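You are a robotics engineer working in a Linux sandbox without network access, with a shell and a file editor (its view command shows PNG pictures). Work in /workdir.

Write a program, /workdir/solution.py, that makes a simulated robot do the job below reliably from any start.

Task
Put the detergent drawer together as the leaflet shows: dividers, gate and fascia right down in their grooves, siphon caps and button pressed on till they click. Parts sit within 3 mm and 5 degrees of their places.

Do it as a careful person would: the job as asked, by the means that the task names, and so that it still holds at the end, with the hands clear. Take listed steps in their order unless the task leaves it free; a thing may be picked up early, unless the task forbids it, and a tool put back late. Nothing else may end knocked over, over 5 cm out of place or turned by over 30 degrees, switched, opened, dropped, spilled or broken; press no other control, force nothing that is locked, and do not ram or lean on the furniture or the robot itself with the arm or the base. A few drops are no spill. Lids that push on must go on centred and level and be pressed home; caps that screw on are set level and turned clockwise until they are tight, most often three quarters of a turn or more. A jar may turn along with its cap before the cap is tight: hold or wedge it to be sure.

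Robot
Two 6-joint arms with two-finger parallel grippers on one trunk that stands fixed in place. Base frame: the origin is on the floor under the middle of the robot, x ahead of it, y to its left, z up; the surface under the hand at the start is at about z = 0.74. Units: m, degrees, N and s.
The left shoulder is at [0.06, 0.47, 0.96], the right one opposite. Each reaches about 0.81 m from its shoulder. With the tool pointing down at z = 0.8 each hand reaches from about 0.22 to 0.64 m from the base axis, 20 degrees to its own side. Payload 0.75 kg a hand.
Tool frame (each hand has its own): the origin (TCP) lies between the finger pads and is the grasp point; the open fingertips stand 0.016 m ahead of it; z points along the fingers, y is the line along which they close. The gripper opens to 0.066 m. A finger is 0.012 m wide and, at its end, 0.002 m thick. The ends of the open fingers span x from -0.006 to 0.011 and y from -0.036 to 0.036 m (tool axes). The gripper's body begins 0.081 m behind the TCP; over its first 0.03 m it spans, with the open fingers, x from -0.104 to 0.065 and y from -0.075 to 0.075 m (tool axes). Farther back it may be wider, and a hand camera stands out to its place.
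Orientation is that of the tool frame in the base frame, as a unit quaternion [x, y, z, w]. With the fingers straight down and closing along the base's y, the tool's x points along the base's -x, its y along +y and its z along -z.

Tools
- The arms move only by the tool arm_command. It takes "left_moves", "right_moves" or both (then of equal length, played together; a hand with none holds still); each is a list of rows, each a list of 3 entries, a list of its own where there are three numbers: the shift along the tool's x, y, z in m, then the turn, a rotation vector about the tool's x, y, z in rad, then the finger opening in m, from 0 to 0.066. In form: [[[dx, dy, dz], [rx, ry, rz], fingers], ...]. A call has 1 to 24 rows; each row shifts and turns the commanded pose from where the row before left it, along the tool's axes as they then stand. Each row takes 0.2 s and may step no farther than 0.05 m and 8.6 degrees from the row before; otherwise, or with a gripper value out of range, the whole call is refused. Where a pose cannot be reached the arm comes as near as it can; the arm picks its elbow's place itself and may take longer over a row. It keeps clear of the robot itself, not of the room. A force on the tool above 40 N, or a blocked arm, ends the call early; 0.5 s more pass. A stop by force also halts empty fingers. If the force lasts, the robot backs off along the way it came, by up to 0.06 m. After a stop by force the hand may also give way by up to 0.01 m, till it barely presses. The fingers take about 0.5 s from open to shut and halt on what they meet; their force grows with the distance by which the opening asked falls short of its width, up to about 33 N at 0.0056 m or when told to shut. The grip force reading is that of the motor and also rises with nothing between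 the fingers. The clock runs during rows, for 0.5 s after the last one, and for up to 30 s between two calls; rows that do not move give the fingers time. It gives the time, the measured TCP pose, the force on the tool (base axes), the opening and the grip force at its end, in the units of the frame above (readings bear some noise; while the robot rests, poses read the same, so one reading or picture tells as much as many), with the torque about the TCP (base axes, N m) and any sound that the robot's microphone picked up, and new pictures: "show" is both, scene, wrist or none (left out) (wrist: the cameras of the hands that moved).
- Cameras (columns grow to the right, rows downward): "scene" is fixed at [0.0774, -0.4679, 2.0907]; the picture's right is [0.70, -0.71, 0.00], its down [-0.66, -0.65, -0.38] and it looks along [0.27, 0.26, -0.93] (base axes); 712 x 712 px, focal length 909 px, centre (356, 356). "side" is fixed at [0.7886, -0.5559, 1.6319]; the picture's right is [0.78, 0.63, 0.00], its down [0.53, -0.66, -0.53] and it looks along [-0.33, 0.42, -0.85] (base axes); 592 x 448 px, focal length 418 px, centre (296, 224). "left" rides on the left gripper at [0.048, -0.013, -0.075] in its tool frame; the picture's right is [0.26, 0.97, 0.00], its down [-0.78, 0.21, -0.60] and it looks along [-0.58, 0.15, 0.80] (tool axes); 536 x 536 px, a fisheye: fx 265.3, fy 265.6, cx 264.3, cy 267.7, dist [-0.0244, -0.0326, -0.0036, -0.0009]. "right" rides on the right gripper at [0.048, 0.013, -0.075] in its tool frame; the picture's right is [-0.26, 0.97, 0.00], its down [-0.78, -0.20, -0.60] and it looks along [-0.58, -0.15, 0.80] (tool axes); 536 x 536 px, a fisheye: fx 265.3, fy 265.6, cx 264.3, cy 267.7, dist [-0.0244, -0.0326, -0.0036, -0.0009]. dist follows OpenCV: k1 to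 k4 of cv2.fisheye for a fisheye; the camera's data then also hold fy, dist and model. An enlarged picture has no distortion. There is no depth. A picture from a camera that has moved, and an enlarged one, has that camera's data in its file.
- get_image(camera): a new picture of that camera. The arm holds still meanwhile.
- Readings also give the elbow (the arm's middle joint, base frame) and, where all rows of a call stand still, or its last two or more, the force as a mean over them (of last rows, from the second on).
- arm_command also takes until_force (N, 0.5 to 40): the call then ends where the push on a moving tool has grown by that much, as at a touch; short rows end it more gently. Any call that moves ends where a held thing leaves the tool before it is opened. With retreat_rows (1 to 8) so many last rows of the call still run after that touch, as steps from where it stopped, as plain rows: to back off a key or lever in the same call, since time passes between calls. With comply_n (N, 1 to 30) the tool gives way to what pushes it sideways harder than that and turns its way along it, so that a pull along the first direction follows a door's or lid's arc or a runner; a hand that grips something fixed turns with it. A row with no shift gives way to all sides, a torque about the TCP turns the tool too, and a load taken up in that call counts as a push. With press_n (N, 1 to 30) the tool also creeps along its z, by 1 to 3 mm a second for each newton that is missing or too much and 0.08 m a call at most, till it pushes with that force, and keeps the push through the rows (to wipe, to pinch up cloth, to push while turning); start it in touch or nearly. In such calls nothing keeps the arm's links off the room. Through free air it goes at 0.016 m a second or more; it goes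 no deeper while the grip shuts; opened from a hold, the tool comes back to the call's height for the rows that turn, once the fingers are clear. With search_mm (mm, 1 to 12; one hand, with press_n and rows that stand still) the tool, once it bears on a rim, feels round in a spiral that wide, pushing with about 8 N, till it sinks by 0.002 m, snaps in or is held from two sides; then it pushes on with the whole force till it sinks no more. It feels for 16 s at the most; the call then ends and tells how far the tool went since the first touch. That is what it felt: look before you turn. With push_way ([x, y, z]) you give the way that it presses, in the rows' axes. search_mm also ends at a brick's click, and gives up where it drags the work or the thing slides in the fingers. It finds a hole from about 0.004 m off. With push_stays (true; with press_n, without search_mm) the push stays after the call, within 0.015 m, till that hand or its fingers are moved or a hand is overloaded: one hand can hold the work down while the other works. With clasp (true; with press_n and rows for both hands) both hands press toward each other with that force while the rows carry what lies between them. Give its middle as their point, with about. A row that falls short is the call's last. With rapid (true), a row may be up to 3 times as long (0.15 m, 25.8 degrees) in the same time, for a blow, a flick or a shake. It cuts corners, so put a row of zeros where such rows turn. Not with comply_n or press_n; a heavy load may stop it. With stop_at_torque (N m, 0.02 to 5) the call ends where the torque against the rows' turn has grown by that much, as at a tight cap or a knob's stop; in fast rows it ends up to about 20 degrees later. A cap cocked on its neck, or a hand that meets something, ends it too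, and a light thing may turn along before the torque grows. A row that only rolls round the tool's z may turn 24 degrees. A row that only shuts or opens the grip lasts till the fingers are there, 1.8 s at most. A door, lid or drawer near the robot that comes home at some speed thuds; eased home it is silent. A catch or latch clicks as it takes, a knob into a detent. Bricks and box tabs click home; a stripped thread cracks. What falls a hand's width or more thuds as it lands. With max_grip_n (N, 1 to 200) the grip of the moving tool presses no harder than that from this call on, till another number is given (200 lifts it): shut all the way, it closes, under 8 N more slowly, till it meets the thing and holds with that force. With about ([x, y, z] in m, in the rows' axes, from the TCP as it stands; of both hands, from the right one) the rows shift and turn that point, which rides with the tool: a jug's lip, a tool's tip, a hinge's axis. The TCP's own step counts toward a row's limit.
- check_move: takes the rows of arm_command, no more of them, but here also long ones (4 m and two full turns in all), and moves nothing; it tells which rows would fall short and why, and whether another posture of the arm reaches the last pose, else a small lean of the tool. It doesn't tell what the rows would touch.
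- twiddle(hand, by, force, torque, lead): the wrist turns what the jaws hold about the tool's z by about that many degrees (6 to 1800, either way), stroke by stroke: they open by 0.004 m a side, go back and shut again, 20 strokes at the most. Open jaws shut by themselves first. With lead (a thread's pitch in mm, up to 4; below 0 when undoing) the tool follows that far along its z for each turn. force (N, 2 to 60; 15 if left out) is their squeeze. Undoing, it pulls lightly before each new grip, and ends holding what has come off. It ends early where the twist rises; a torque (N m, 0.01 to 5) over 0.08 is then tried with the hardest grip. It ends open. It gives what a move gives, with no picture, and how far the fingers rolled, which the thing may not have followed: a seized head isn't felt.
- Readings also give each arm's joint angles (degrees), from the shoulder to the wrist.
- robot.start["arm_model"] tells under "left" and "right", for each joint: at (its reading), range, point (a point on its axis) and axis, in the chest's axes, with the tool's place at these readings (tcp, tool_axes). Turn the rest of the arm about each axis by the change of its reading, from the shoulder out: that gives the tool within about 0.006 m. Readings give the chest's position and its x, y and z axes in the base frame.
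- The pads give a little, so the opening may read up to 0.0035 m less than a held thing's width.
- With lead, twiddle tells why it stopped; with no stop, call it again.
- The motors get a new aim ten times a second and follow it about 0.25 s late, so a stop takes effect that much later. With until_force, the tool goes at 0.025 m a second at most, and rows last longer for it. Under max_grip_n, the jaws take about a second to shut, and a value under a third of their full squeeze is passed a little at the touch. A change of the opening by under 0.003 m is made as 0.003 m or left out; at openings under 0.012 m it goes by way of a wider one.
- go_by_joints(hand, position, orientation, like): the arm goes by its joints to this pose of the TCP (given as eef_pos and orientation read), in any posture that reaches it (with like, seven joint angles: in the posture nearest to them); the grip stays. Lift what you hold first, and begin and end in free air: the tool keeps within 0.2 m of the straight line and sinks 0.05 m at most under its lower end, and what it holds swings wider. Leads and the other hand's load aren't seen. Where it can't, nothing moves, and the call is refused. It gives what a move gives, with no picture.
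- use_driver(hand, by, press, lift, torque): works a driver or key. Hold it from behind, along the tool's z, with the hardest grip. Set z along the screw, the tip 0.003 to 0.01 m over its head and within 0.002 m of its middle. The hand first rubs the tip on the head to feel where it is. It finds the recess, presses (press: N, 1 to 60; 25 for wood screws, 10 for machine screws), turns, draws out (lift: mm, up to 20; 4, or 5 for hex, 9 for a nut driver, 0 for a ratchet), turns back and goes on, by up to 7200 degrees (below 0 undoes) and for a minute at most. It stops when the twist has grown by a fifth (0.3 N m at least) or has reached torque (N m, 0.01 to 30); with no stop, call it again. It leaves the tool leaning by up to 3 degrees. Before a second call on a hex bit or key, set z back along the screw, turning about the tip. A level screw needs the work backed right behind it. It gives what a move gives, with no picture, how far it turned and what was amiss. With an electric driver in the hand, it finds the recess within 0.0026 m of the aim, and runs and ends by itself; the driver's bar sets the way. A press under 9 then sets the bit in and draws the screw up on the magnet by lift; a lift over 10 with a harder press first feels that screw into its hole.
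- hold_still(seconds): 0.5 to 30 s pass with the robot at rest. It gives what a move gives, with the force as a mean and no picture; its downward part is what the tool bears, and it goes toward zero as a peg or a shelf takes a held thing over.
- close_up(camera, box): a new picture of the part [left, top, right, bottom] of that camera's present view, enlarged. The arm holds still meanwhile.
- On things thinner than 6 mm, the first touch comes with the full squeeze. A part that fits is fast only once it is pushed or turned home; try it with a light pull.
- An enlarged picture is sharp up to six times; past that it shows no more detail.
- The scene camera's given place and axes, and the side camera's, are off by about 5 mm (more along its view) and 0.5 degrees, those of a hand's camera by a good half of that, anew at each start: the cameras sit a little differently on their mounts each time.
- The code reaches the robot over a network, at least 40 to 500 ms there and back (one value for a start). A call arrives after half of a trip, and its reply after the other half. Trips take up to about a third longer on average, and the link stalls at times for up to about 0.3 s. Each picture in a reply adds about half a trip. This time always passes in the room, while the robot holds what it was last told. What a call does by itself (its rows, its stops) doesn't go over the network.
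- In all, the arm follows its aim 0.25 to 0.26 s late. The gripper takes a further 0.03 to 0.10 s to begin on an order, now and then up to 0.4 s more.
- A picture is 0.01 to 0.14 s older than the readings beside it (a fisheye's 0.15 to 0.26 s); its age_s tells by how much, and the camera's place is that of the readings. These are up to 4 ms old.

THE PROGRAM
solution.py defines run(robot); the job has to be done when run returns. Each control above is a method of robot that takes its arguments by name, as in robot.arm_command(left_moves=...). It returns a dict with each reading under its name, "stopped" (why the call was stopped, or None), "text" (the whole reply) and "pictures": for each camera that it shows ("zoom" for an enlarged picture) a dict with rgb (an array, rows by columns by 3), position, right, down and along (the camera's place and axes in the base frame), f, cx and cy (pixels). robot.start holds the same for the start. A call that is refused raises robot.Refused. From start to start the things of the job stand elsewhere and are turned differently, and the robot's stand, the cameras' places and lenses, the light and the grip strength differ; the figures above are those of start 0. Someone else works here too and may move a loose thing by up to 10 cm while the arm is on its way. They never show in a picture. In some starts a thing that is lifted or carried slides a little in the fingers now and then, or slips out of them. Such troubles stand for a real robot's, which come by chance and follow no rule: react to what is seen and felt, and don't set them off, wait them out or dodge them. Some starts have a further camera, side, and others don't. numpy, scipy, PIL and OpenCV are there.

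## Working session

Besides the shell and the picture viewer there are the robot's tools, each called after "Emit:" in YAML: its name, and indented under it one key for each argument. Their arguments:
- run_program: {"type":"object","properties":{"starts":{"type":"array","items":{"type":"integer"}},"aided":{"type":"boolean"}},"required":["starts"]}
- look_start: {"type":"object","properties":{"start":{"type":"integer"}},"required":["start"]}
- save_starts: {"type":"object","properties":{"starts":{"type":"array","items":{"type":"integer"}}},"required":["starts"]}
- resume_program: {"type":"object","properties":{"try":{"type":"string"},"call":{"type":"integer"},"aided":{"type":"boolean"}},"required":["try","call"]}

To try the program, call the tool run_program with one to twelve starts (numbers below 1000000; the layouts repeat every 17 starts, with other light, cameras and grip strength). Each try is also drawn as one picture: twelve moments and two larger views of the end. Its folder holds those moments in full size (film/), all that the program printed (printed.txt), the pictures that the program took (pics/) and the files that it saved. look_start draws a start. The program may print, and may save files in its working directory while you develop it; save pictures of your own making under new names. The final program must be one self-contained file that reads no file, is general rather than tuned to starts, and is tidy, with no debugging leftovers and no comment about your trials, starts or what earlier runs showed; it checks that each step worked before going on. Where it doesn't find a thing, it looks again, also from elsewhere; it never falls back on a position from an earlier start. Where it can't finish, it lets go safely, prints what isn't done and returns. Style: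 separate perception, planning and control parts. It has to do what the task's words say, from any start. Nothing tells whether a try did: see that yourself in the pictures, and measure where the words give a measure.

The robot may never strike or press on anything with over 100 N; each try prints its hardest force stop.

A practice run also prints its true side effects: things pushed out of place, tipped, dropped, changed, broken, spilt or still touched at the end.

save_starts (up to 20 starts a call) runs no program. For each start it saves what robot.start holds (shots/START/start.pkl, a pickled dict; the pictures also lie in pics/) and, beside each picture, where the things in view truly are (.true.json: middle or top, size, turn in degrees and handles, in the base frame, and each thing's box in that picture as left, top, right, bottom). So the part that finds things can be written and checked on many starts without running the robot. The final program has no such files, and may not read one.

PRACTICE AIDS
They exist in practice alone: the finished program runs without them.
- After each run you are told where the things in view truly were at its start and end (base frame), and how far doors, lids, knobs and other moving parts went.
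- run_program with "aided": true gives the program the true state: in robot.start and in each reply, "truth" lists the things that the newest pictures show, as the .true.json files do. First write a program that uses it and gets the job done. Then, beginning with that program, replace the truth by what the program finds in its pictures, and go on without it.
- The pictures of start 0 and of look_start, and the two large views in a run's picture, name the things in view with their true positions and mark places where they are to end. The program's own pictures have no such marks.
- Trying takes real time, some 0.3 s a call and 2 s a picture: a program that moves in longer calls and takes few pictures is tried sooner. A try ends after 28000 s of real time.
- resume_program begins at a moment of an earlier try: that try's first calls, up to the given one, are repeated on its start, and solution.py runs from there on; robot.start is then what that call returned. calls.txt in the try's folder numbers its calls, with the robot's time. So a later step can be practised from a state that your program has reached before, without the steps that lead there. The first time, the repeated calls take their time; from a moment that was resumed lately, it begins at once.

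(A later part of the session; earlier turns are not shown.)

```bash
cd /workdir && cat src/55_stations.py && cat exp/e21.py tools/mk.sh
```

```text
MODEL_PLACE = flat_pose(0.4, 0, TABLE, 0)
POOR = -7.5


def flat_poses(xs, ys, yaws):
    """A grid of poses on the table."""
    poses = np.tile(np.array([flat_pose(0, 0, TABLE, yaw) for yaw in yaws]), (len(xs), len(ys), 1, 1, 1))
    poses[..., 0, 3], poses[..., 1, 3] = xs[:, None, None], ys[:, None]
    return poses


def footprint(corners):
    """Points, a centimetre apart, over the rectangle that these corners cover."""
    low, high = corners.min(0), corners.max(0)
    xs, ys = (np.linspace(a, b, int((b - a) / 0.01) + 2) for a, b in zip(low[:2], high[:2]))
    return np.array(box(xs, ys, (0,)))


def placed(poses, points):
    return np.swapaxes(poses[..., :3, :3] @ points.T + poses[..., :3, 3:], -1, -2)


def as_far_as(steps, step):
    """The relief of the drawer, at a model place, with all that the leaflet puts in before this step."""
    parts = [Thing(s.name, MODEL_PLACE @ s.seat) for s in steps[:steps.index(step)]]
    return Relief([Thing("drawer", MODEL_PLACE)] + parts)


def step_quality(step, choices, relief, arms, stations):
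    """How well a step can be done with the drawer at each of these stations."""
    best = np.full(len(stations), -np.inf)
    for choice in choices:
        quality = choice.quality + choice.leaving(MODEL_PLACE @ step.seat, relief, step.release)[0]
        quality = (quality + sight_quality(choice.arm, step.name, choice.grips)).ravel()
        rows = np.argsort(-quality)[:80]
        rows = rows[quality[rows] > -np.inf]
        if len(rows):
            tools = stations[:, None] @ choice.tools(step.seat).reshape(-1, 4, 4)[rows]
            best = np.maximum(best, (quality[rows] + reach_quality(choice.arm, tools)).max(1))
    if step.clicks:
        tops = placed(stations, apply(step.seat, KINDS[step.name].top[None]))[:, 0]
        best += np.max([pressing_tools(arm, tops, (0, 180))[1].max(1) for arm in arms], 0)
    return best


class Stations:
    """Places to which the drawer can be slid, on a grid through the place where it stands."""

    CELL, TURN = 0.015, 10

    def __init__(self, world):
        drawer = world.drawer
        (x, y), yaw = drawer.pose()[:2, 3], heading(drawer.pose()[:3, 0])
        steps = [np.arange(min(round((low - at) / self.CELL), -1), max(round((high - at) / self.CELL), 1) + 1)
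                 for at, low, high in ((x, 0.29, 0.56), (y, -0.22, 0.16))]
        steps.append(np.arange(-180, 180, self.TURN) // self.TURN)
        self.here = tuple(-axis[0] for axis in steps)
        self.axes = x + steps[0] * self.CELL, y + steps[1] * self.CELL, yaw + steps[2] * self.TURN
        self.poses = flat_poses(*self.axes)
        self.world = world
        self.relief = Relief(world.obstacles(but=world.with_parts(drawer)))
        outline = footprint(drawer.kind.corners)
        self.outline = outline[(np.abs(outline) > np.abs(outline).max(0) - 0.002)[:, :2].any(1)]
        self.crowding = self._crowding(self.poses, self.outline)

    def _crowding(self, poses, outline):
        """From 0 with room all round, over 1 close to something, to 100 in its way or off the table."""
        points = placed(poses, outline)
        low, near, wide = (self.relief.under(points, margin).max(-1) - TABLE for margin in (2, 9, 25))
        inside = (points[..., 0] - self.world.edge[0] - self.world.edge[1] * points[..., 1]).min(-1)
        return 100.0 * ((low > 0.002) | (inside < 0.005)) + (near > 0.002) + 2 * (wide > 0.03) + (inside < 0.03)

    def qualities(self, step, choices, relief, arms):
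        """How well a step can be done at every third station."""
        chosen = (self.crowding < 100) & (np.indices(self.crowding.shape).sum(0) % 3 == sum(self.here) % 3)
        chosen[self.here] = True
        quality = np.full(chosen.shape, -np.inf)
        quality[chosen] = step_quality(step, choices, relief, arms, self.poses[chosen])
        for part in self.world.loose(step.name):
            if not part.held:
                local = placed(np.linalg.inv(self.poses[chosen]), part.kind.skin[::8] @ part.pose()[:3, :3].T + part.pose()[:3, 3])
                distance = norm(np.maximum(np.abs(local[..., :2]) - self.outline[:, :2].max(0), 0), axis=-1).min(1)
                quality[chosen] -= 5 * (1 - ramp(distance, 0.01, 0.055)) ** 2
        if step.name == "fascia":
            quality[chosen] += self.room_for_fascia(step, self.poses[chosen])
        return quality

    def room_for_fascia(self, step, poses):
        """From 0 where the fascia, which juts out and reaches down to the table, has room, to -inf where it has none."""
        crowding = self._crowding(poses, footprint(apply(step.seat, KINDS[step.name].corners)))
        return np.where(crowding < 100, -2 * crowding, -np.inf)

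    def _tolls(self, choices):
        """For the best grips on the drawer: what it costs to be at each station with it."""
        ranked = sorted(((quality, choice, k) for choice in choices for k, quality in enumerate(choice.quality)),
                        key=lambda grip: -grip[0])[:60]
        near = ndimage.binary_dilation(self.crowding < 100) | (np.abs(
            np.moveaxis(np.indices(self.crowding.shape), 0, -1) - self.here).max(-1) < 3)
        tolls = np.full((len(ranked),) + near.shape, np.inf, np.float32)
        for toll, (_, choice, k) in zip(tolls, ranked):
            toll[near] = 1 + 2 * self.crowding[near] - reach_quality(choice.arm, self.poses[near] @ choice.grips.poses[k])
        return ranked, tolls / 100

    def plan_slide(self, choices, qualities):
        """A grip on the drawer, and its way to where the first of the steps can be done and all suit best; or None."""
        if not choices:
            return None
        overall = 0.3 * self.crowding
        for rank, quality in enumerate(q for q in qualities if q.max() > -np.inf):
            overall = overall + (0.85 ** (rank - 1) if rank else 2) * np.clip(quality.max() - quality, 0.7, 5 if rank else 10)
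        possible = qualities[0] > -np.inf
        ranked, tolls = self._tolls(choices)
        costs = np.full(tolls.shape, np.inf, np.float32)
        costs[(slice(None),) + self.here] = [-0.5 * quality for quality, _, _ in ranked]
        for _ in range(40):
            neighbours = ndimage.minimum_filter(costs, footprint=ndimage.generate_binary_structure(3, 1)[None], mode="nearest")
            costs = np.minimum(costs, neighbours + tolls)
        cells = np.moveaxis(np.indices(possible.shape), 0, -1)
        ideal = cells.reshape(-1, 3)[np.argmin(np.where(possible, overall, np.inf))]
        total = costs + np.where(possible, overall, 1000 + self.crowding + np.abs(cells - ideal).sum(-1))
        grip, *cell = np.unravel_index(total.argmin(), total.shape)
        way = [tuple(cell)]
        while way[-1] != self.here:
            around = [tuple(np.clip(np.add(way[-1], move), 0, np.array(possible.shape) - 1)) for move in box(*[(-1, 0, 1)] * 3)]
            way.append(min(around, key=lambda cell: costs[grip][cell]))
        if len(way) == 1:
            return None
        marks = np.array([[axis[k] for axis, k in zip(self.axes, cell)] for cell in way[::-1]])
        marks[1:-1] = (marks[:-2] + 2 * marks[1:-1] + marks[2:]) / 4
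        plan = Plan(-total.min(), ranked[grip][1], ranked[grip][2], self.poses[tuple(cell)])
        plan.way, plan.cell = [flat_pose(x, y, TABLE, yaw) for x, y, yaw in marks], tuple(cell)
        return plan


def free_spots(world, relief, kind, rest):
    """Poses in which a thing rests so on a level spot, and how much room there is around each."""
    spots = flat_poses(np.arange(0.27, 0.6, 0.025), np.arange(-0.5, 0.5, 0.025), np.arange(0, 360, 22.5)).reshape(-1, 4, 4)
    T = kind.resting(rest, 0, 0, 0)
    points = placed(spots, footprint(apply(T, kind.corners)))
    floor = ground(world.boards, spots[:, :3, 3])
    flat = (relief.under(points, 10).max(1) < floor + 0.002) & (relief.under(points, 1).min(1) > floor - 0.002)
    flat &= points[..., 0].min(1) > world.edge[0] + 0.04
    goals = spots[flat] @ T
    goals[:, 2, 3] += floor[flat] - TABLE
    quality = -sum(ramp(relief.under(points[flat], margin).max(1) - floor[flat], 0.003, 0.04) for margin in (20, 35, 55))
    for part in set(world.loose()) & set(relief.bodies):
        quality -= 2 * (1 - ramp(norm(points[flat] - part.middle(), axis=-1).min(1) - part.kind.radius, 0.03, 0.08))
    quality -= 2 * ramp(np.abs(goals[:, 1, 3]), 0.3, 0.5)
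    rows = np.argsort(-quality + 0.3 * np.random.default_rng(0).random(len(quality)))[:1200]
    return goals[rows], quality[rows]


def over_drawer(world, tools):
    """From 0 to 1: how far a leaning hand hangs into the circle in which the drawer turns."""
    hands = tools[..., :3, 3] - 0.11 * tools[..., :3, 2]
    return ramp(lean(tools), 15, 35) * (1 - ramp(norm((hands - world.drawer.middle())[..., :2], axis=-1), 0.17, 0.27))


def plan_setting_down(arms, step, choices, step_relief, world):
    """A way to put a part down so that it can be taken to its seat from there; or None."""
    kind, grips = KINDS[step.name], GRIPS[step.name]
    thing = max(choices, key=lambda choice: choice.quality.max()).thing
    choices = [choice for choice in choices if choice.thing is thing]
    others = world.obstacles(but=[thing])
    relief = Relief(others)
    onward = leaving_quality(MODEL_PLACE @ step.seat @ grips.poses, grips.widths, step_relief, step.release)[0]
    onward = np.tile(onward.reshape(kind.turns, -1).max(0), kind.turns)
    offers = []
    for rest in kind.steady:
        T = kind.resting(rest, 0, 0, 0)
        goals, quality = free_spots(world, relief, kind, rest)
        again = taking_quality(MODEL_PLACE @ T @ grips.poses, grips, Relief([]), Relief([Thing(step.name, MODEL_PLACE @ T)]))
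        again += onward + sight_quality(arms[0], step.name, grips)
        rows = np.argsort(-again)[:60]
        tools = goals[:, None] @ grips.poses[rows]
        again = again[rows] - 2 * over_drawer(world, tools)
        quality += np.max([(again + reach_quality(arm, tools)).max(1) for arm in arms], 0)
        quality -= 3 * (norm(goals[:, :3, 3] - thing.pose()[:3, 3], axis=1) < 0.06) * (goals[:, :3, 2] @ thing.pose()[:3, 2] > 0.8)
        there = np.full(len(goals), -np.inf)
        for choice in choices:
            first = (choice.quality + choice.leaving(MODEL_PLACE @ T, Relief([]), 0.002)[0]).ravel()
            rows = np.argsort(-first)[:60]
            tools = goals[:, None] @ choice.tools(np.eye(4)).reshape(-1, 4, 4)[rows]
            there = np.maximum(there, (first[rows] + reach_quality(choice.arm, tools)).max(1))
        offers += [offer for offer in zip(quality + there, goals) if offer[0] > -np.inf]
    for _, goal in sorted(offers, key=lambda offer: -offer[0])[:40]:
        plan = plan_move(choices, goal, relief, 0.002, by_sight=False)
        if plan:
            there = Thing(step.name, plan.goal)
            if any(np.isfinite(choice.leaving(MODEL_PLACE @ step.seat, step_relief, step.release)[0][:, choice.grips.seats]).any()
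                   for choice in choices_for(arms, [there], others + [there])):
                return plan
    return None


def plan_clearing(world, arms, steps, step):
    """A way to put aside another part that keeps the gripper from this step's part; or None."""
    def ease(but):
        return max((choice.quality.max() for choice in choices_for(arms, wanted, world.obstacles(but))), default=-100)

    wanted = world.loose(step.name)
    near = [part for part in world.loose() if part not in wanted and not part.held
            and any(norm(part.middle() - thing.middle()) < part.kind.radius + thing.kind.radius + 0.08 for thing in wanted)]
    for part in sorted(near, key=lambda part: -ease([part])):
        choices = choices_for(arms, [part], world.obstacles())
        if choices and ease([part]) > ease([]) + 1 or ease(near) > ease([]) + 50:
            later = next(later for later in steps if later.name == part.name and not later.done)
            plan = choices and plan_setting_down(arms, later, choices, as_far_as(steps, later), world)
            if plan:
                return plan
    return None


def plan_seating(world, arms, step, station):
    """The best way to take a step's part to its seat, were the drawer at this station; or None."""
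    drawer = world.drawer
    here, drawer.frame.T = drawer.frame.T, station
    try:
        choices = choices_for(arms, world.loose(step.name), world.obstacles())
        return plan_move(choices, station @ step.seat, Relief(world.obstacles()), step.release)
    finally:
        drawer.frame.T = here


def plan_sliding(world, arms, step, stations, qualities):
    """A way to slide the drawer to a station that keeps its promise when all around it is counted in; or None."""
    choices, quality, cells = choices_for(arms, [world.drawer], world.obstacles()), qualities[0], np.indices(qualities[0].shape)
    for _ in range(12):
        slide = stations.plan_slide(choices, qualities)
        if not slide or quality[slide.cell] == -np.inf:
            return slide
        there = plan_seating(world, arms, step, slide.goal)
        worth = there.quality if there else -np.inf
        note("  station", slide.goal[:2, 3], round(heading(slide.goal[:3, 0])), quality[slide.cell].round(1), round(worth, 1))  #DEV
        if worth > quality[slide.cell] - 2:
            return slide
        near = (np.abs(np.moveaxis(cells, 0, -1) - slide.cell) <= (3, 3, 2)).all(-1)
        near[stations.here] = False
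        quality[near] = np.minimum(quality[near], worth)
        if not quality[stations.here] < quality.max() - 2.5:
            break
    return None


def plan_next(world, arms, steps, step, done_before):
    """What to do next for a step, and the plan: "seat" its part, "slide" the drawer, "set down" or "clear" a part."""
    def want(step):
        anywhere = world.obstacles(but=world.with_parts(world.drawer))
        return step, choices_for(arms, world.loose(step.name), anywhere), as_far_as(steps, step), arms

    choices, step_relief = choices_for(arms, world.loose(step.name), world.obstacles()), as_far_as(steps, step)
    plan, stations = plan_seating(world, arms, step, world.drawer.pose()), Stations(world)
    quality = stations.qualities(*want(step))
    if step.name == "fascia" and stations.room_for_fascia(step, world.drawer.pose()[None]) == -np.inf and done_before.count("slide") < 4:
        plan = None
    if not plan:
        quality[stations.here] = -np.inf
    note("next", step.name, plan and round(plan.quality, 1), quality[stations.here].round(1), "best", quality.max().round(1))  #DEV
    if quality.max() < POOR and "clear" not in done_before:
        detour = plan_clearing(world, arms, steps, step)
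        if detour:
            return "clear", detour
    if quality.max() < POOR and choices and "set down" not in done_before:
        detour = plan_setting_down(arms, step, choices, step_relief, world)
        if detour and detour.quality > quality.max() + 1.5:
            return "set down", detour
    if quality[stations.here] < quality.max() - 2.5 and not (plan and "slide" in done_before):
        qualities = [quality] + [stations.qualities(*want(later)) for later in steps[steps.index(step) + 1:]]
        slide = plan_sliding(world, arms, step, stations, qualities)
        if slide:
            return "slide", slide
    if plan:
        return "seat", plan
    detour = choices and plan_setting_down(arms, step, choices, step_relief, world)
    if not detour and choices and choices[0].thing.held:
        detour = plan_putting_away(world, choices[0].arm)
    detour = detour or plan_clearing(world, arms, steps, step)
    if not detour:
        raise Trouble("there is no way to get the %s to its place" % step.name)
    return "set down", detour


def plan_freeing(world, arms, step):
    """A way to slide the drawer off whatever may be under its fascia; or None."""
    stations = Stations(world)
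    room = stations.room_for_fascia(step, stations.poses) - np.where(stations.crowding < 100, 0, np.inf)
    if room[stations.here] > min(room.max(), 0) - 1:
        return None
    room[stations.here] = -np.inf
    return stations.plan_slide(choices_for(arms, [world.drawer], world.obstacles()), [room])


def plan_again(world, plan, step):
    """The plan brought up to date with what was seen since; None if it has lost much of its worth."""
    relief = Relief(world.obstacles(but=[plan.thing]))
    choices = choices_for([plan.arm], [plan.thing], world.obstacles())
    if step:
        fresh = plan_move(choices, world.drawer.pose() @ step.seat, relief, step.release)
    else:
        fresh = plan_move(choices, plan.goal, relief, 0.002, by_sight=False)
    return fresh if fresh and fresh.quality > plan.quality - 3 else None


def plan_putting_away(world, arm):
    """The best free spot on which to put what an arm holds; askew if it has turned too far between the pads."""
    kind, relief = arm.holds.kind, Relief(world.obstacles())
    choices, closing = choices_for([arm], [arm.holds], []), arm.holds.frame.T[1, :3]
    offers = []
    for tilt, rest in itertools.product(range(-180, 180, 15), kind.rests):
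        R = rest @ rot(closing, tilt)
        tool = pose(rotation=R) @ inverse(arm.holds.frame.T)
        offers += [(abs(tilt) + lean(tool) / 2, R)] * int(level_enough(tool, 50))
    for limit, (_, R) in itertools.product((0.002, 0.02), sorted(offers, key=lambda offer: offer[0])):
        goals, quality = free_spots(world, relief, kind, R)
        quality += reach_quality(arm, goals @ inverse(arm.holds.frame.T))
        for row in np.argsort(-quality)[:20]:
            plan = plan_move(choices, goals[row], relief, limit, by_sight=False)
            if plan:
                return plan
    raise Trouble("there is no room to lay down the %s" % arm.holds.name)


def plan_end_views(arm, cap):
    """Tool poses, the best first, from which the hand's camera faces an end of a lying cap."""
    axis, start = cap.pose()[:3, 2], arm.tool()
    eye = arm.camera.frame.world()[:3, 3] - cap.middle()
    offers = []
    for offset in (0.08, -0.08, 0.11, -0.11, 0.14, -0.14):
        shift = (offset * unit(axis * (1, 1, 0)) - eye) * (1, 1, 0)
        sight = eye + shift - np.sign(offset) * 0.02 * axis
        facing, ahead = np.sign(offset) * unit(sight) @ axis, -unit(sight) @ arm.camera.frame.world()[:3, 2]
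        tool = shifted(start, shift)
        quality = min(facing, 0.55) + 0.3 * min(ahead, 0.8) - norm(shift) / 3 + 0.04 * reach_quality(arm, tool[None])[0]
        if facing > 0.4 and quality > -np.inf:
            offers.append((quality, tool))
    return [tool for _, tool in sorted(offers, key=lambda offer: -offer[0])]


def apart(tools, other):
    """For each tool pose, how far its hand stays from the other arm."""
    elbow, wrist = other.kinematics.links(other.q)[1][2:4]
    points = np.vstack([apply(other.tool(), HAND_POINTS[::3]), np.linspace(elbow, wrist, 12)])
    return cKDTree(points).query(placed(tools, HAND_CORNERS))[0].min(-1)


def plan_side_view(watcher, holder, relief):
    """A way for the free hand to where its camera sees the part in the other one from the side; or None."""
    def axes(ahead, up):
        return np.c_[unit(np.cross(np.cross(ahead, up), ahead)), unit(np.cross(ahead, up)), ahead]

    thing, hand = holder.holds, Body(hand_shapes(holder.width), holder.frame)
    camera, points = watcher.camera.nominal, apply(thing.pose(), thing.kind.skin[:40])
    gaze = axes(unit(unit(FINGERTIP - camera[:3, 3]) + 0.6 * Z), X)
    offers = []
    for yaw, dip, distance in itertools.product(range(0, 360, 15), (20, 28, 36, 44), (0.2, 0.25, 0.3, 0.36)):
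        sight = rot(Z, yaw) @ rot(Y, dip) @ X
        eye = thing.middle() - distance * sight
        turns = np.array([rot(sight, roll) @ axes(sight, Z) @ gaze.T for roll in (0, -30, 30, -60, 60)])
        tools = np.array([pose(eye - R @ camera[:3, 3], R) for R in turns])
        quality = reach_quality(watcher, tools) + (lean(tools) / 52) ** 2 - np.array([0, 0.05, 0.05, 0.2, 0.2])
        if quality.max() > -np.inf:
            hidden = cast([hand, *relief.bodies], eye, unit(points - eye))[0] < norm(points - eye, axis=1)
            quality += 3 * abs(sight @ holder.tool()[:3, 1]) - dip / 30 - 6 * distance - 6 * hidden.mean()
            offers += [offer for offer in zip(quality, tools) if offer[0] > -np.inf]
    for _, tool in sorted(offers, key=lambda offer: -offer[0]):
        if relief.rise(tool[None], WIDEST, 14)[0] < -0.02 and apart(tool[None], holder)[0] > 0.12:
            way = plan_way(watcher, tool, relief)
            if watcher.can_follow(way) and apart(np.array([watcher.calibration.true_pose(q) for q in way]), holder).min() > 0.1:
                return way
    return None


def plan_search(world, arms):
    """Arms and tool poses from which a hand's camera looks down on the boards and on the table between them."""
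    spots = [board.middle() for board in world.boards]
    spots += [np.array([x, y, TABLE]) for x in (0.3, 0.5) for y in (-0.4, -0.2, 0, 0.2, 0.4)]
    turns = np.array([pose(rotation=rot(Z, yaw) @ DOWN @ rot(Y, tilt)) for yaw in range(0, 360, 30) for tilt in (0, 15)])
    for spot in spots:
        offers = []
        for arm in arms:
            tools = turns.copy()
            tools[:, :3, 3] = spot - turns[:, :3, :3] @ apply(arm.camera.nominal, (0, -0.05, 0.25))
            offers += [(quality, arm, tool) for quality, tool in zip(reach_quality(arm, tools), tools)
                       if quality > -np.inf and not arm.holds]
        if offers:
            yield max(offers, key=lambda offer: offer[0])[1:]


class Entry:
    """A held part's way into its guide; poses and shifts of the part are in the drawer's frame."""

    def __init__(self, step, plan, drawer):
        self.step, self.arm, self.thing, self.drawer = step, plan.arm, plan.thing, drawer
        self.goal = inverse(drawer.pose()) @ plan.goal
        self.sight = (self.goal @ inverse(self.thing.frame.T) @ self.arm.camera.frame.T)[:3, 3] - self.goal[:3, 3]
        self.approach = max(step.approaches, key=lambda approach: approach.low @ self.sight)
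        self.feet = np.array([self.approach.low, -self.approach.low]) @ self.goal[:3, :3]
        self.hedge(0, 0)

    def hedge(self, along, across):
        """Moves the aim along and across the camera's line of sight, by so many times the play."""
        x, y = unit(self.sight[:2])
        shift = self.approach.play * (along * x - across * y, along * y + across * x)
        self.mouth = self.approach.start(shifted(self.goal, np.r_[shift, self.step.entry]))

    def way(self):
        return self.drawer.pose()[:3, :3] @ self.approach.way

    def tool_for(self, T):
        return self.drawer.pose() @ T @ inverse(self.thing.frame.T)

    def tool_before(self, distance):
        return self.tool_for(shifted(self.mouth, -distance * self.approach.way))

    def tool_aloft(self):
        return shifted(self.tool_before(0.009), 0.024 * Z)

    def feet_from(self, T):
        return apply(inverse(self.drawer.pose()) @ self.thing.pose(), self.feet) - apply(T, self.feet)

    def off_line(self):
        """How far the feet, going on as they are, would miss their marks, in shares of the play."""
        misses, way = self.feet_from(self.mouth), self.approach.way
        return np.abs((misses - misses[:, 2:] / way[2] * way)[:, :2] / self.approach.play).max()

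    def depths(self):
        return self.step.entry - self.feet_from(self.goal)[:, 2]

    def depth(self):
        return self.depths().min()

    def tips_over(self):
        """Whether the high corner hangs while the low one goes on, so that the part turns between the pads."""
        return np.subtract(*self.depths()) > np.ptp(apply(self.mouth, self.feet)[:, 2]) + 0.0015

    def in_guide(self):
        return np.abs(self.feet_from(self.goal)[:, :2]).max() < (0.007 if self.step.clicks else 0.0035)

    def region(self):
        guide = apply(self.drawer.pose() @ self.goal, self.thing.kind.corners)
        return np.vstack([self.thing.corners(), guide, cube(guide.mean(0), 0.04)])

    def detail(self):
        """What to enlarge besides: a small part, or the end of the fascia that enters first."""
        foot = apply(self.drawer.pose() @ self.mouth, self.feet[0])
        if self.step.clicks:
            return np.vstack([self.thing.corners(), cube(foot, 0.006)])
        if self.step.name == "fascia":
            return cube(foot + 0.02 * Z, 0.025)
def run(robot):
    robot=Log(robot);J=Job(robot);J.run()
#!/bin/bash
# dev build: src + experiment
cd /workdir; for f in src/*.py $1; do cat $f; echo; echo; done > solution.py; python3 -c "import ast;ast.parse(open('solution.py').read())"
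```

```bash
cd /workdir && sed -n 95,175p src/25_shapes.py && cat src/60_arm.py && cat exp/x1.py | head -70
```

```text
        self.solids, self.tone, self.turns = shape, shape[0].tone, turns
        self.corners = np.concatenate([solid.corners for solid in shape])
        self.corners = self.corners[ConvexHull(self.corners).vertices]
        self.centre = (self.corners.min(0) + self.corners.max(0)) / 2
        self.radius = norm(self.corners - self.centre, axis=1).max()
        self.top = self.corners[self.corners[:, 2] > self.corners[:, 2].max() - 1e-4].mean(0)
        mixtures = np.random.default_rng(0).dirichlet(np.full(len(self.corners), 1.5 / len(self.corners)), 500)
        self.skin = np.vstack([self.corners, mixtures @ self.corners])
        self.rests = [np.eye(3)] + [rot(axis, 90) for axis in rests]
        self.steady = self.rests[0 if stands else 1:]
        self.twins = np.array([pose(rotation=rot(Z, 360 * k / turns)) for k in range(turns)])

    def resting(self, R, x, y, floor):
        """The pose, turned by R, with the middle over (x, y) and the lowest corner on the floor."""
        middle = R @ self.centre
        return pose((x - middle[0], y - middle[1], floor - (self.corners @ R[2]).min()), R)


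KINDS = {
    "leaflet": Kind(solids("white", box((-210, 210), (-96, -95), (0,)) + box((-210, 210), (52, 53), (265,)))),
    "drawer": Kind(drawer_shape()),
    "divider board": Kind(divider_board_shape()),
    "siphon board": Kind(siphon_board_shape()),
    "cover": Kind(cover_shape(), (), 2),
    "gate": Kind(solids("blue", box((-26.5, 26.5), (-1.5, 1.5), (0, 40)), box((-11, 11), (-1.5, 1.5), (40, 54))),
                 (X,), 2, stands=False),
    "cap": Kind(solids("green", lathe([(8, 0), (8, 38.5), (6.5, 40)]))
                + solids("hole", lathe([(4.5, -0.05), (4.5, 0.5)])), (Y,), 24),
    "button": Kind(button_shape(), (Y, X), 2, stands=False),
    "fascia": Kind(fascia_shape(), (Y, -Y)),
    "long divider": Kind(long_divider_shape(), (X, -X)),
    "short divider": Kind(solids("grey", box((-26.5, 26.5), (-1.5, 1.5), (0, 44))), (X,), 2, stands=False),
}
FURNITURE = ("drawer", "siphon board", "divider board", "leaflet")


class Approach:
    """How a part comes at its guide (drawer's axes).

    A plate has hardly any play, so it comes tilted: its low corner enters with room to spare,
    and a slanting descent by depth takes that corner home before the other one enters. With a
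    twist, the part's lower edge shears along the drawer's rim and squares the two up.
    """

    def __init__(self, depth, low=(0, 0), tilt=0.0, twist=0.0, aside=(0, 0), slant=(0, 0), play=(0.7, 0.7)):
        self.depth, self.play, self.tilt, self.twist = depth * MM, np.array(play) * MM, tilt, twist
        self.low, self.aside, self.way = np.r_[low, 0] * MM, np.r_[aside, 0] * MM, unit(np.r_[slant, -1.0])

    def start(self, T):
        """The part's pose as its low corner reaches the guide; T is that of a straight descent."""
        R = rot(Z, self.twist) @ rot(unit(np.cross(Z, self.low)), self.tilt)
        return shifted(turned(T, R, T[:3, 3] + self.low), self.aside)


class Step:
    """One step of the leaflet: a part, its seat in the drawer, and the approaches to choose from.

    entry is how high over its seat the part meets its guide, release how high it may be let go.
    """

    def __init__(self, name, seat, yaw, entry, release, approaches, clicks=False):
        self.name, self.seat, self.clicks = name, flat_pose(*np.array(seat) * MM, yaw), clicks
        self.entry, self.release, self.rests_at, self.approaches = entry * MM, release * MM, 0.002 * clicks, approaches
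        self.thing, self.goal, self.failures, self.done = None, None, 0, False


def leaflet_steps():
    def across(name, x, side):
        return Step(name, (x, 28.25 * side, 4), 90, 44, 30, [
            Approach(7.5, (0, 26.5 * end), 5, 0, (0, -2.5 * end), (0, 0.8 * end), (0.6, 1.1)) for end in (-1, 1)])

    return [Step("long divider", (0, 0, 4), 0, 44, 30, [
                Approach(9.5, (111.5, 0), 1.6, aside=(-2.3, 0), slant=(0.65, 0), play=(1.2, 0.75))]),
            across("short divider", -36, 1), across("short divider", 38, 1), across("gate", -10, -1),
            Step("cap", (1, 28, 6), 0, 28, 19, [Approach(6)], clicks=True),
            Step("cap", (75, 28, 6), 0, 28, 19, [Approach(6)], clicks=True),
            Step("cover", (38, 28.25, 42), 0, 6, 2, [Approach(4, (60, 0), play=(1.0, 1.1))]),
            Step("button", (99, -28, 32), 0, 12, 5, [Approach(5)], clicks=True),
            Step("fascia", (-115.25, 0, 0), 0, 48, 30, [
                Approach(13, (0, 63 * end), 4, 0.5 * end, (-1.9, 2.3 * end), (0.5, -0.52 * end), (0.5, 0.8))
                for end in (-1, 1)])]
# ======================================================================================
# Control: one arm
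# ======================================================================================

class Arm:
    """Moves one tool to true poses, through its calibration and against its joints' friction."""

    def __init__(self, robot, side):
        self.robot, self.side = robot, side
        start, model = robot.start, robot.start["arm_model"][side]
        self.kinematics = Kinematics(model, np.array(start["chest position"]))
        reading = pose(start[side + "_eef_pos"], Rotation.from_matrix(np.transpose(model["tool_axes"])).as_matrix())
        self.q = self.kinematics.solve(reading)
        self.calibration = Calibration(self.kinematics, self.q)
        self.frame = Frame(reading)
        self.camera = HandCamera(robot, side, self.frame, reading)
        self.command, self.anchored, self.reply = reading, False, start
        self.opening = self.width = min(start[side + "_width"], WIDEST)
        self.holds, self.held_width, self.heard_click, self.trim = None, 0.0, False, np.zeros(6)
        inward = rot(Z, -92 if side == "left" else 92)
        self.rest = pose(self.kinematics.shoulder + inward @ (0.25, 0, 0.11), inward @ DOWN)
        self.bound_for, self.snags, self.partner = self.rest, [], None

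    def tool(self):
        return self.frame.T

    def view(self, points):
        view = self.camera.view(points, self.width)
        view.blockers.append(Body(hand_shapes(self.partner.width), self.partner.frame))
        return view

    def loosen(self):
        """Lets fits move the tool as far as the calibration is in doubt; tells that covariance."""
        doubt = self.calibration.uncertainty()
        self.frame.expected, self.frame.information = self.tool().copy(), np.linalg.inv(doubt)
        return doubt

    def force(self):
        return np.array(self.reply.get(self.side + "_mean force", self.reply[self.side + "_wrist_force"]))

    def take_reading(self, reading):
        self.q = self.kinematics.solve(reading)
        self.calibration.move_to(self.q)
        self.frame.T = self.calibration.true_pose(self.q)

    def reading_for(self, T):
        return self.kinematics.forward(self.calibration.joints_for(T))

    def _read(self, reply):
        self.reply, self.width = reply, reply[self.side + "_width"]
        self.heard_click |= any(line.startswith("heard") and ("snap" in line or "click" in line)
                                for line in reply["text"].splitlines())
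        if "heard" in reply["text"]: note("SOUND", [l for l in reply["text"].splitlines() if "heard" in l])  #DEV
        R = Rotation.from_quat(reply[self.side + "_orientation"]).as_matrix()
        self.take_reading(pose(reply[self.side + "_eef_pos"], R))

    def _call(self, rows, **options):
        """Plays rows, and raises Trouble unless they ran to their end."""
        self._read(self.robot.arm_command(**{self.side + "_moves": rows}, **options))
        if self.reply["stopped"] or "out of reach" in self.reply["text"]:
            note("STOPPED", self.side, self.reply["stopped"], self.force(), [l for l in self.reply["text"].splitlines() if "reach" in l])  #DEV
            self.command, self.anchored = self.kinematics.forward(self.q), False
            raise Trouble("the %s arm was stopped: %s" % (self.side, self.reply["stopped"] or "out of reach"))

    def has(self, width):
        """Whether the shut fingers hold something about that wide."""
        return max(0.0007, width - 0.0045) < self.width < width + 0.003

    def send(self, commands, **options):
        """Takes the commanded pose through these poses, one a row as far as their steps allow."""
        rows, ends = [], [self.command]
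        for goal in commands:
            start = ends[-1]
            distance, angle = gap(start, goal)
            count = int(max(distance / 0.048, angle / 8.3)) + 1
            for k in range(count):
                end = between(start, goal, (k + 1) / count)
                step = np.round(difference(ends[-1], end), 4)
                rows.append([step[:3].tolist(), step[3:].tolist(), self.opening])
                ends.append(nudged(ends[-1], step))
        for first in range(0, len(rows), 24):
            self.command = ends[min(first + 24, len(rows))]
            self._call(rows[first:first + 24], **options)

    def grip(self, opening):
        self.opening = float(np.clip(opening, 0, WIDEST))
        self.send([self.command] * 2)

    def softness(self, q):
        """For each joint: how far it sags from its command, and how far friction makes it trail."""
        T, points, _ = self.kinematics.links(q)
        lever = norm((0.6 * points[3] + 0.4 * T[:3, 3] - points[0])[:2])
        return (np.radians([0, 2.5 * lever - 0.2, 0.5, 0, 0.05, 0]),
                np.radians([0.12, 1.3 * lever + 0.08, 0.4, 0.15, 0.15, 0.05]))

    def anchor(self):
        """Gives the arm its present pose as an absolute command, from which rows can be counted."""
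        T = self.kinematics.forward(self.q - self.softness(self.q)[0])
        self._read(self.robot.go_by_joints(hand=self.side, position=T[:3, 3].tolist(),
                                           orientation=Rotation.from_matrix(T[:3, :3]).as_quat().tolist(),
                                           like=self.reply[self.side + "_joint angles"]))
        self.command, self.anchored = T, True

    def can_follow(self, path):
        return self.kinematics.slack(np.array(path), 9).min() >= min(1.5, self.kinematics.slack(self.q, 9) - 1)

    def follow(self, path, ease=True, exact=True):
        """Goes through joint postures, one a row, and then eases the strain on the joints."""
        end, path = self.kinematics.forward(path[-1]), self.kinematics.drawn_in(path)
        if exact and (np.array(gap(end, self.kinematics.forward(path[-1]))) > (0.001, 0.5)).any():
            raise Trouble("the %s arm does not reach so far" % self.side)
        ways = np.clip(np.diff(np.vstack([self.q, path]), axis=0) * len(path) / np.radians(0.06), -1, 1)
        strained = [(self.q, 0.7 * ways[0]), *zip(path, ways)]
        if ease:
            strained += [strained[-1]] * 2 + [(path[-1], 0)]
        commands = []
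        for q, way in strained:
            sag, drag = self.softness(q)
            commands.append(self.kinematics.forward(q - sag + way * drag))
        self.send(commands)

    def line(self, goal, speed=0.06, exact=True):
        """Takes the tool along a straight line, at about this speed."""
        start = self.tool()
        distance, angle = gap(start, goal)
        count = int(max(distance, np.radians(angle) * 0.25) / (0.2 * speed)) + 1
        path = [self.calibration.joints_for(between(start, goal, (k + 1) / count)) for k in range(count)]
        self.follow(path, exact=exact)

    def lift(self, height, speed=0.06):
        """Raises the tool, as nearly straight up as the arm can."""
        self.line(shifted(self.tool(), height * Z), speed, exact=False)

    def aim(self, goal, way, point, gain, back=0.012):
        """Backs off, comes onto the goal along a way, and trims the next try by the miss of a point of the tool."""
        target = turned(shifted(goal, self.trim[:3]), exp_rot(self.trim[3:]), apply(goal, point) + self.trim[:3])
        distances = np.r_[back, np.linspace(back, 0, int(back / 0.003) + 1)]
        self.follow([self.calibration.joints_for(shifted(target, -d * way)) for d in distances], ease=False)
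        miss = np.r_[apply(goal, point) - apply(self.tool(), point), log_rot(goal[:3, :3] @ self.tool()[:3, :3].T)]
        note("  aim", miss / MM_DEG, self.force())  #DEV
        self.trim = np.clip(self.trim + gain * miss, -6 * MM_DEG * (1, 1, 1, 0.3, 0.3, 0.3), 6 * MM_DEG * (1, 1, 1, 0.3, 0.3, 0.3))
        return miss[:3]

    def as_read(self, shift):
        return self.reading_for(shifted(self.tool(), shift))[:3, 3] - self.reading_for(self.tool())[:3, 3]

    def advance(self, shift, speed=0.01):
        """Goes on by a shift, leaving the strain in the joints as it is."""
        shift = self.as_read(shift)
        count = int(norm(shift) / (0.2 * speed)) + 1
        self.send([shifted(self.command, shift * (k + 1) / count) for k in range(count)])

    def wiggle(self, shift, point, degrees):
        """Goes on by a shift while it turns to and fro about the upright through a point of the tool."""
        shift, about, turns = self.as_read(shift), apply(self.command, point), (1, 1, -1, -1) * 2 + (0.5, 0)
        self.send([shifted(turned(self.command, rot(Z, degrees * turn), about), shift * min(k + 1, 4) / 4)
                   for k, turn in enumerate(turns)])

    def press(self, force, seconds):
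        """Pushes straight down with this force."""
        way = self.as_read(-0.01 * Z)
        self.anchored = False
        self.send([self.command] * int(seconds / 0.2), press_n=force,
                  push_way=unit(way @ self.command[:3, :3]).tolist())
class Trial(Job): pass
def trial(self, plan, variants, watch=False):
    step = [s for s in self.steps if not s.done][0]
    arm, thing, drawer = plan.arm, plan.thing, self.world.drawer
    entry = Entry(step, plan, drawer)
    entry.goal = step.goal
    watched = watch and self.post_watcher(arm)
    def look(**options):
        views = self.see(arm, entry.region(), drawer, detail=entry.detail(), **options)
        if watched: self.world.watch(arm.partner, thing, views[-1])
    def state():
        return (entry.feet_from(entry.goal) - step.entry * Z).ravel() / MM * np.tile((1, end, 1), 2)
    for v, (end, depth, tilt, aside, slant, twist, dx) in enumerate(variants):
        entry.approach = Approach(depth, (0, 26.5 * end), tilt, twist, (dx, -aside * end), (0, slant * end), (0.6, 1.1))
        entry.feet = np.array([entry.approach.low, -entry.approach.low]) @ entry.goal[:3, :3]
        entry.hedge(0, 0)
        arm.line(entry.tool_aloft())
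        look(sought=drawer)
        self.line_up(arm, entry, look)
        pre = state()
        arm.advance(entry.way() * (entry.feet_from(entry.mouth)[0, 2] + entry.approach.depth) / -entry.approach.way[2])
        look(sought=drawer)
        out = [state()]
        if entry.depth() < 0.002 and not entry.tips_over():
            arm.advance(-3 * Z * MM)
            look(sought=drawer)
            out.append(state())
        print(variants[v], 'OK  ' if entry.depth() > 0.0018 else 'HANG', pre.round(1), *(o.round(1) for o in out))
        arm.lift(max(entry.depth(), 0) + 0.02, 0.03)
def run(robot):
    robot=Log(robot);J,ex=restore(robot,'/workdir/runs/042_start57/state096.pkl')
    V=[(e,7.5,5,2.5,.8,t,0) for t in (0,1.2,-1.2,2.2,-2.2) for e in (1,-1)]+[(e,7.5,5,a,.8,0,0) for a in (1.5,3.3) for e in (1,-1)]+[(e,6,3,1.5,.9,0,0) for e in (1,-1)]
    trial(J,ex['plan'],V)
```

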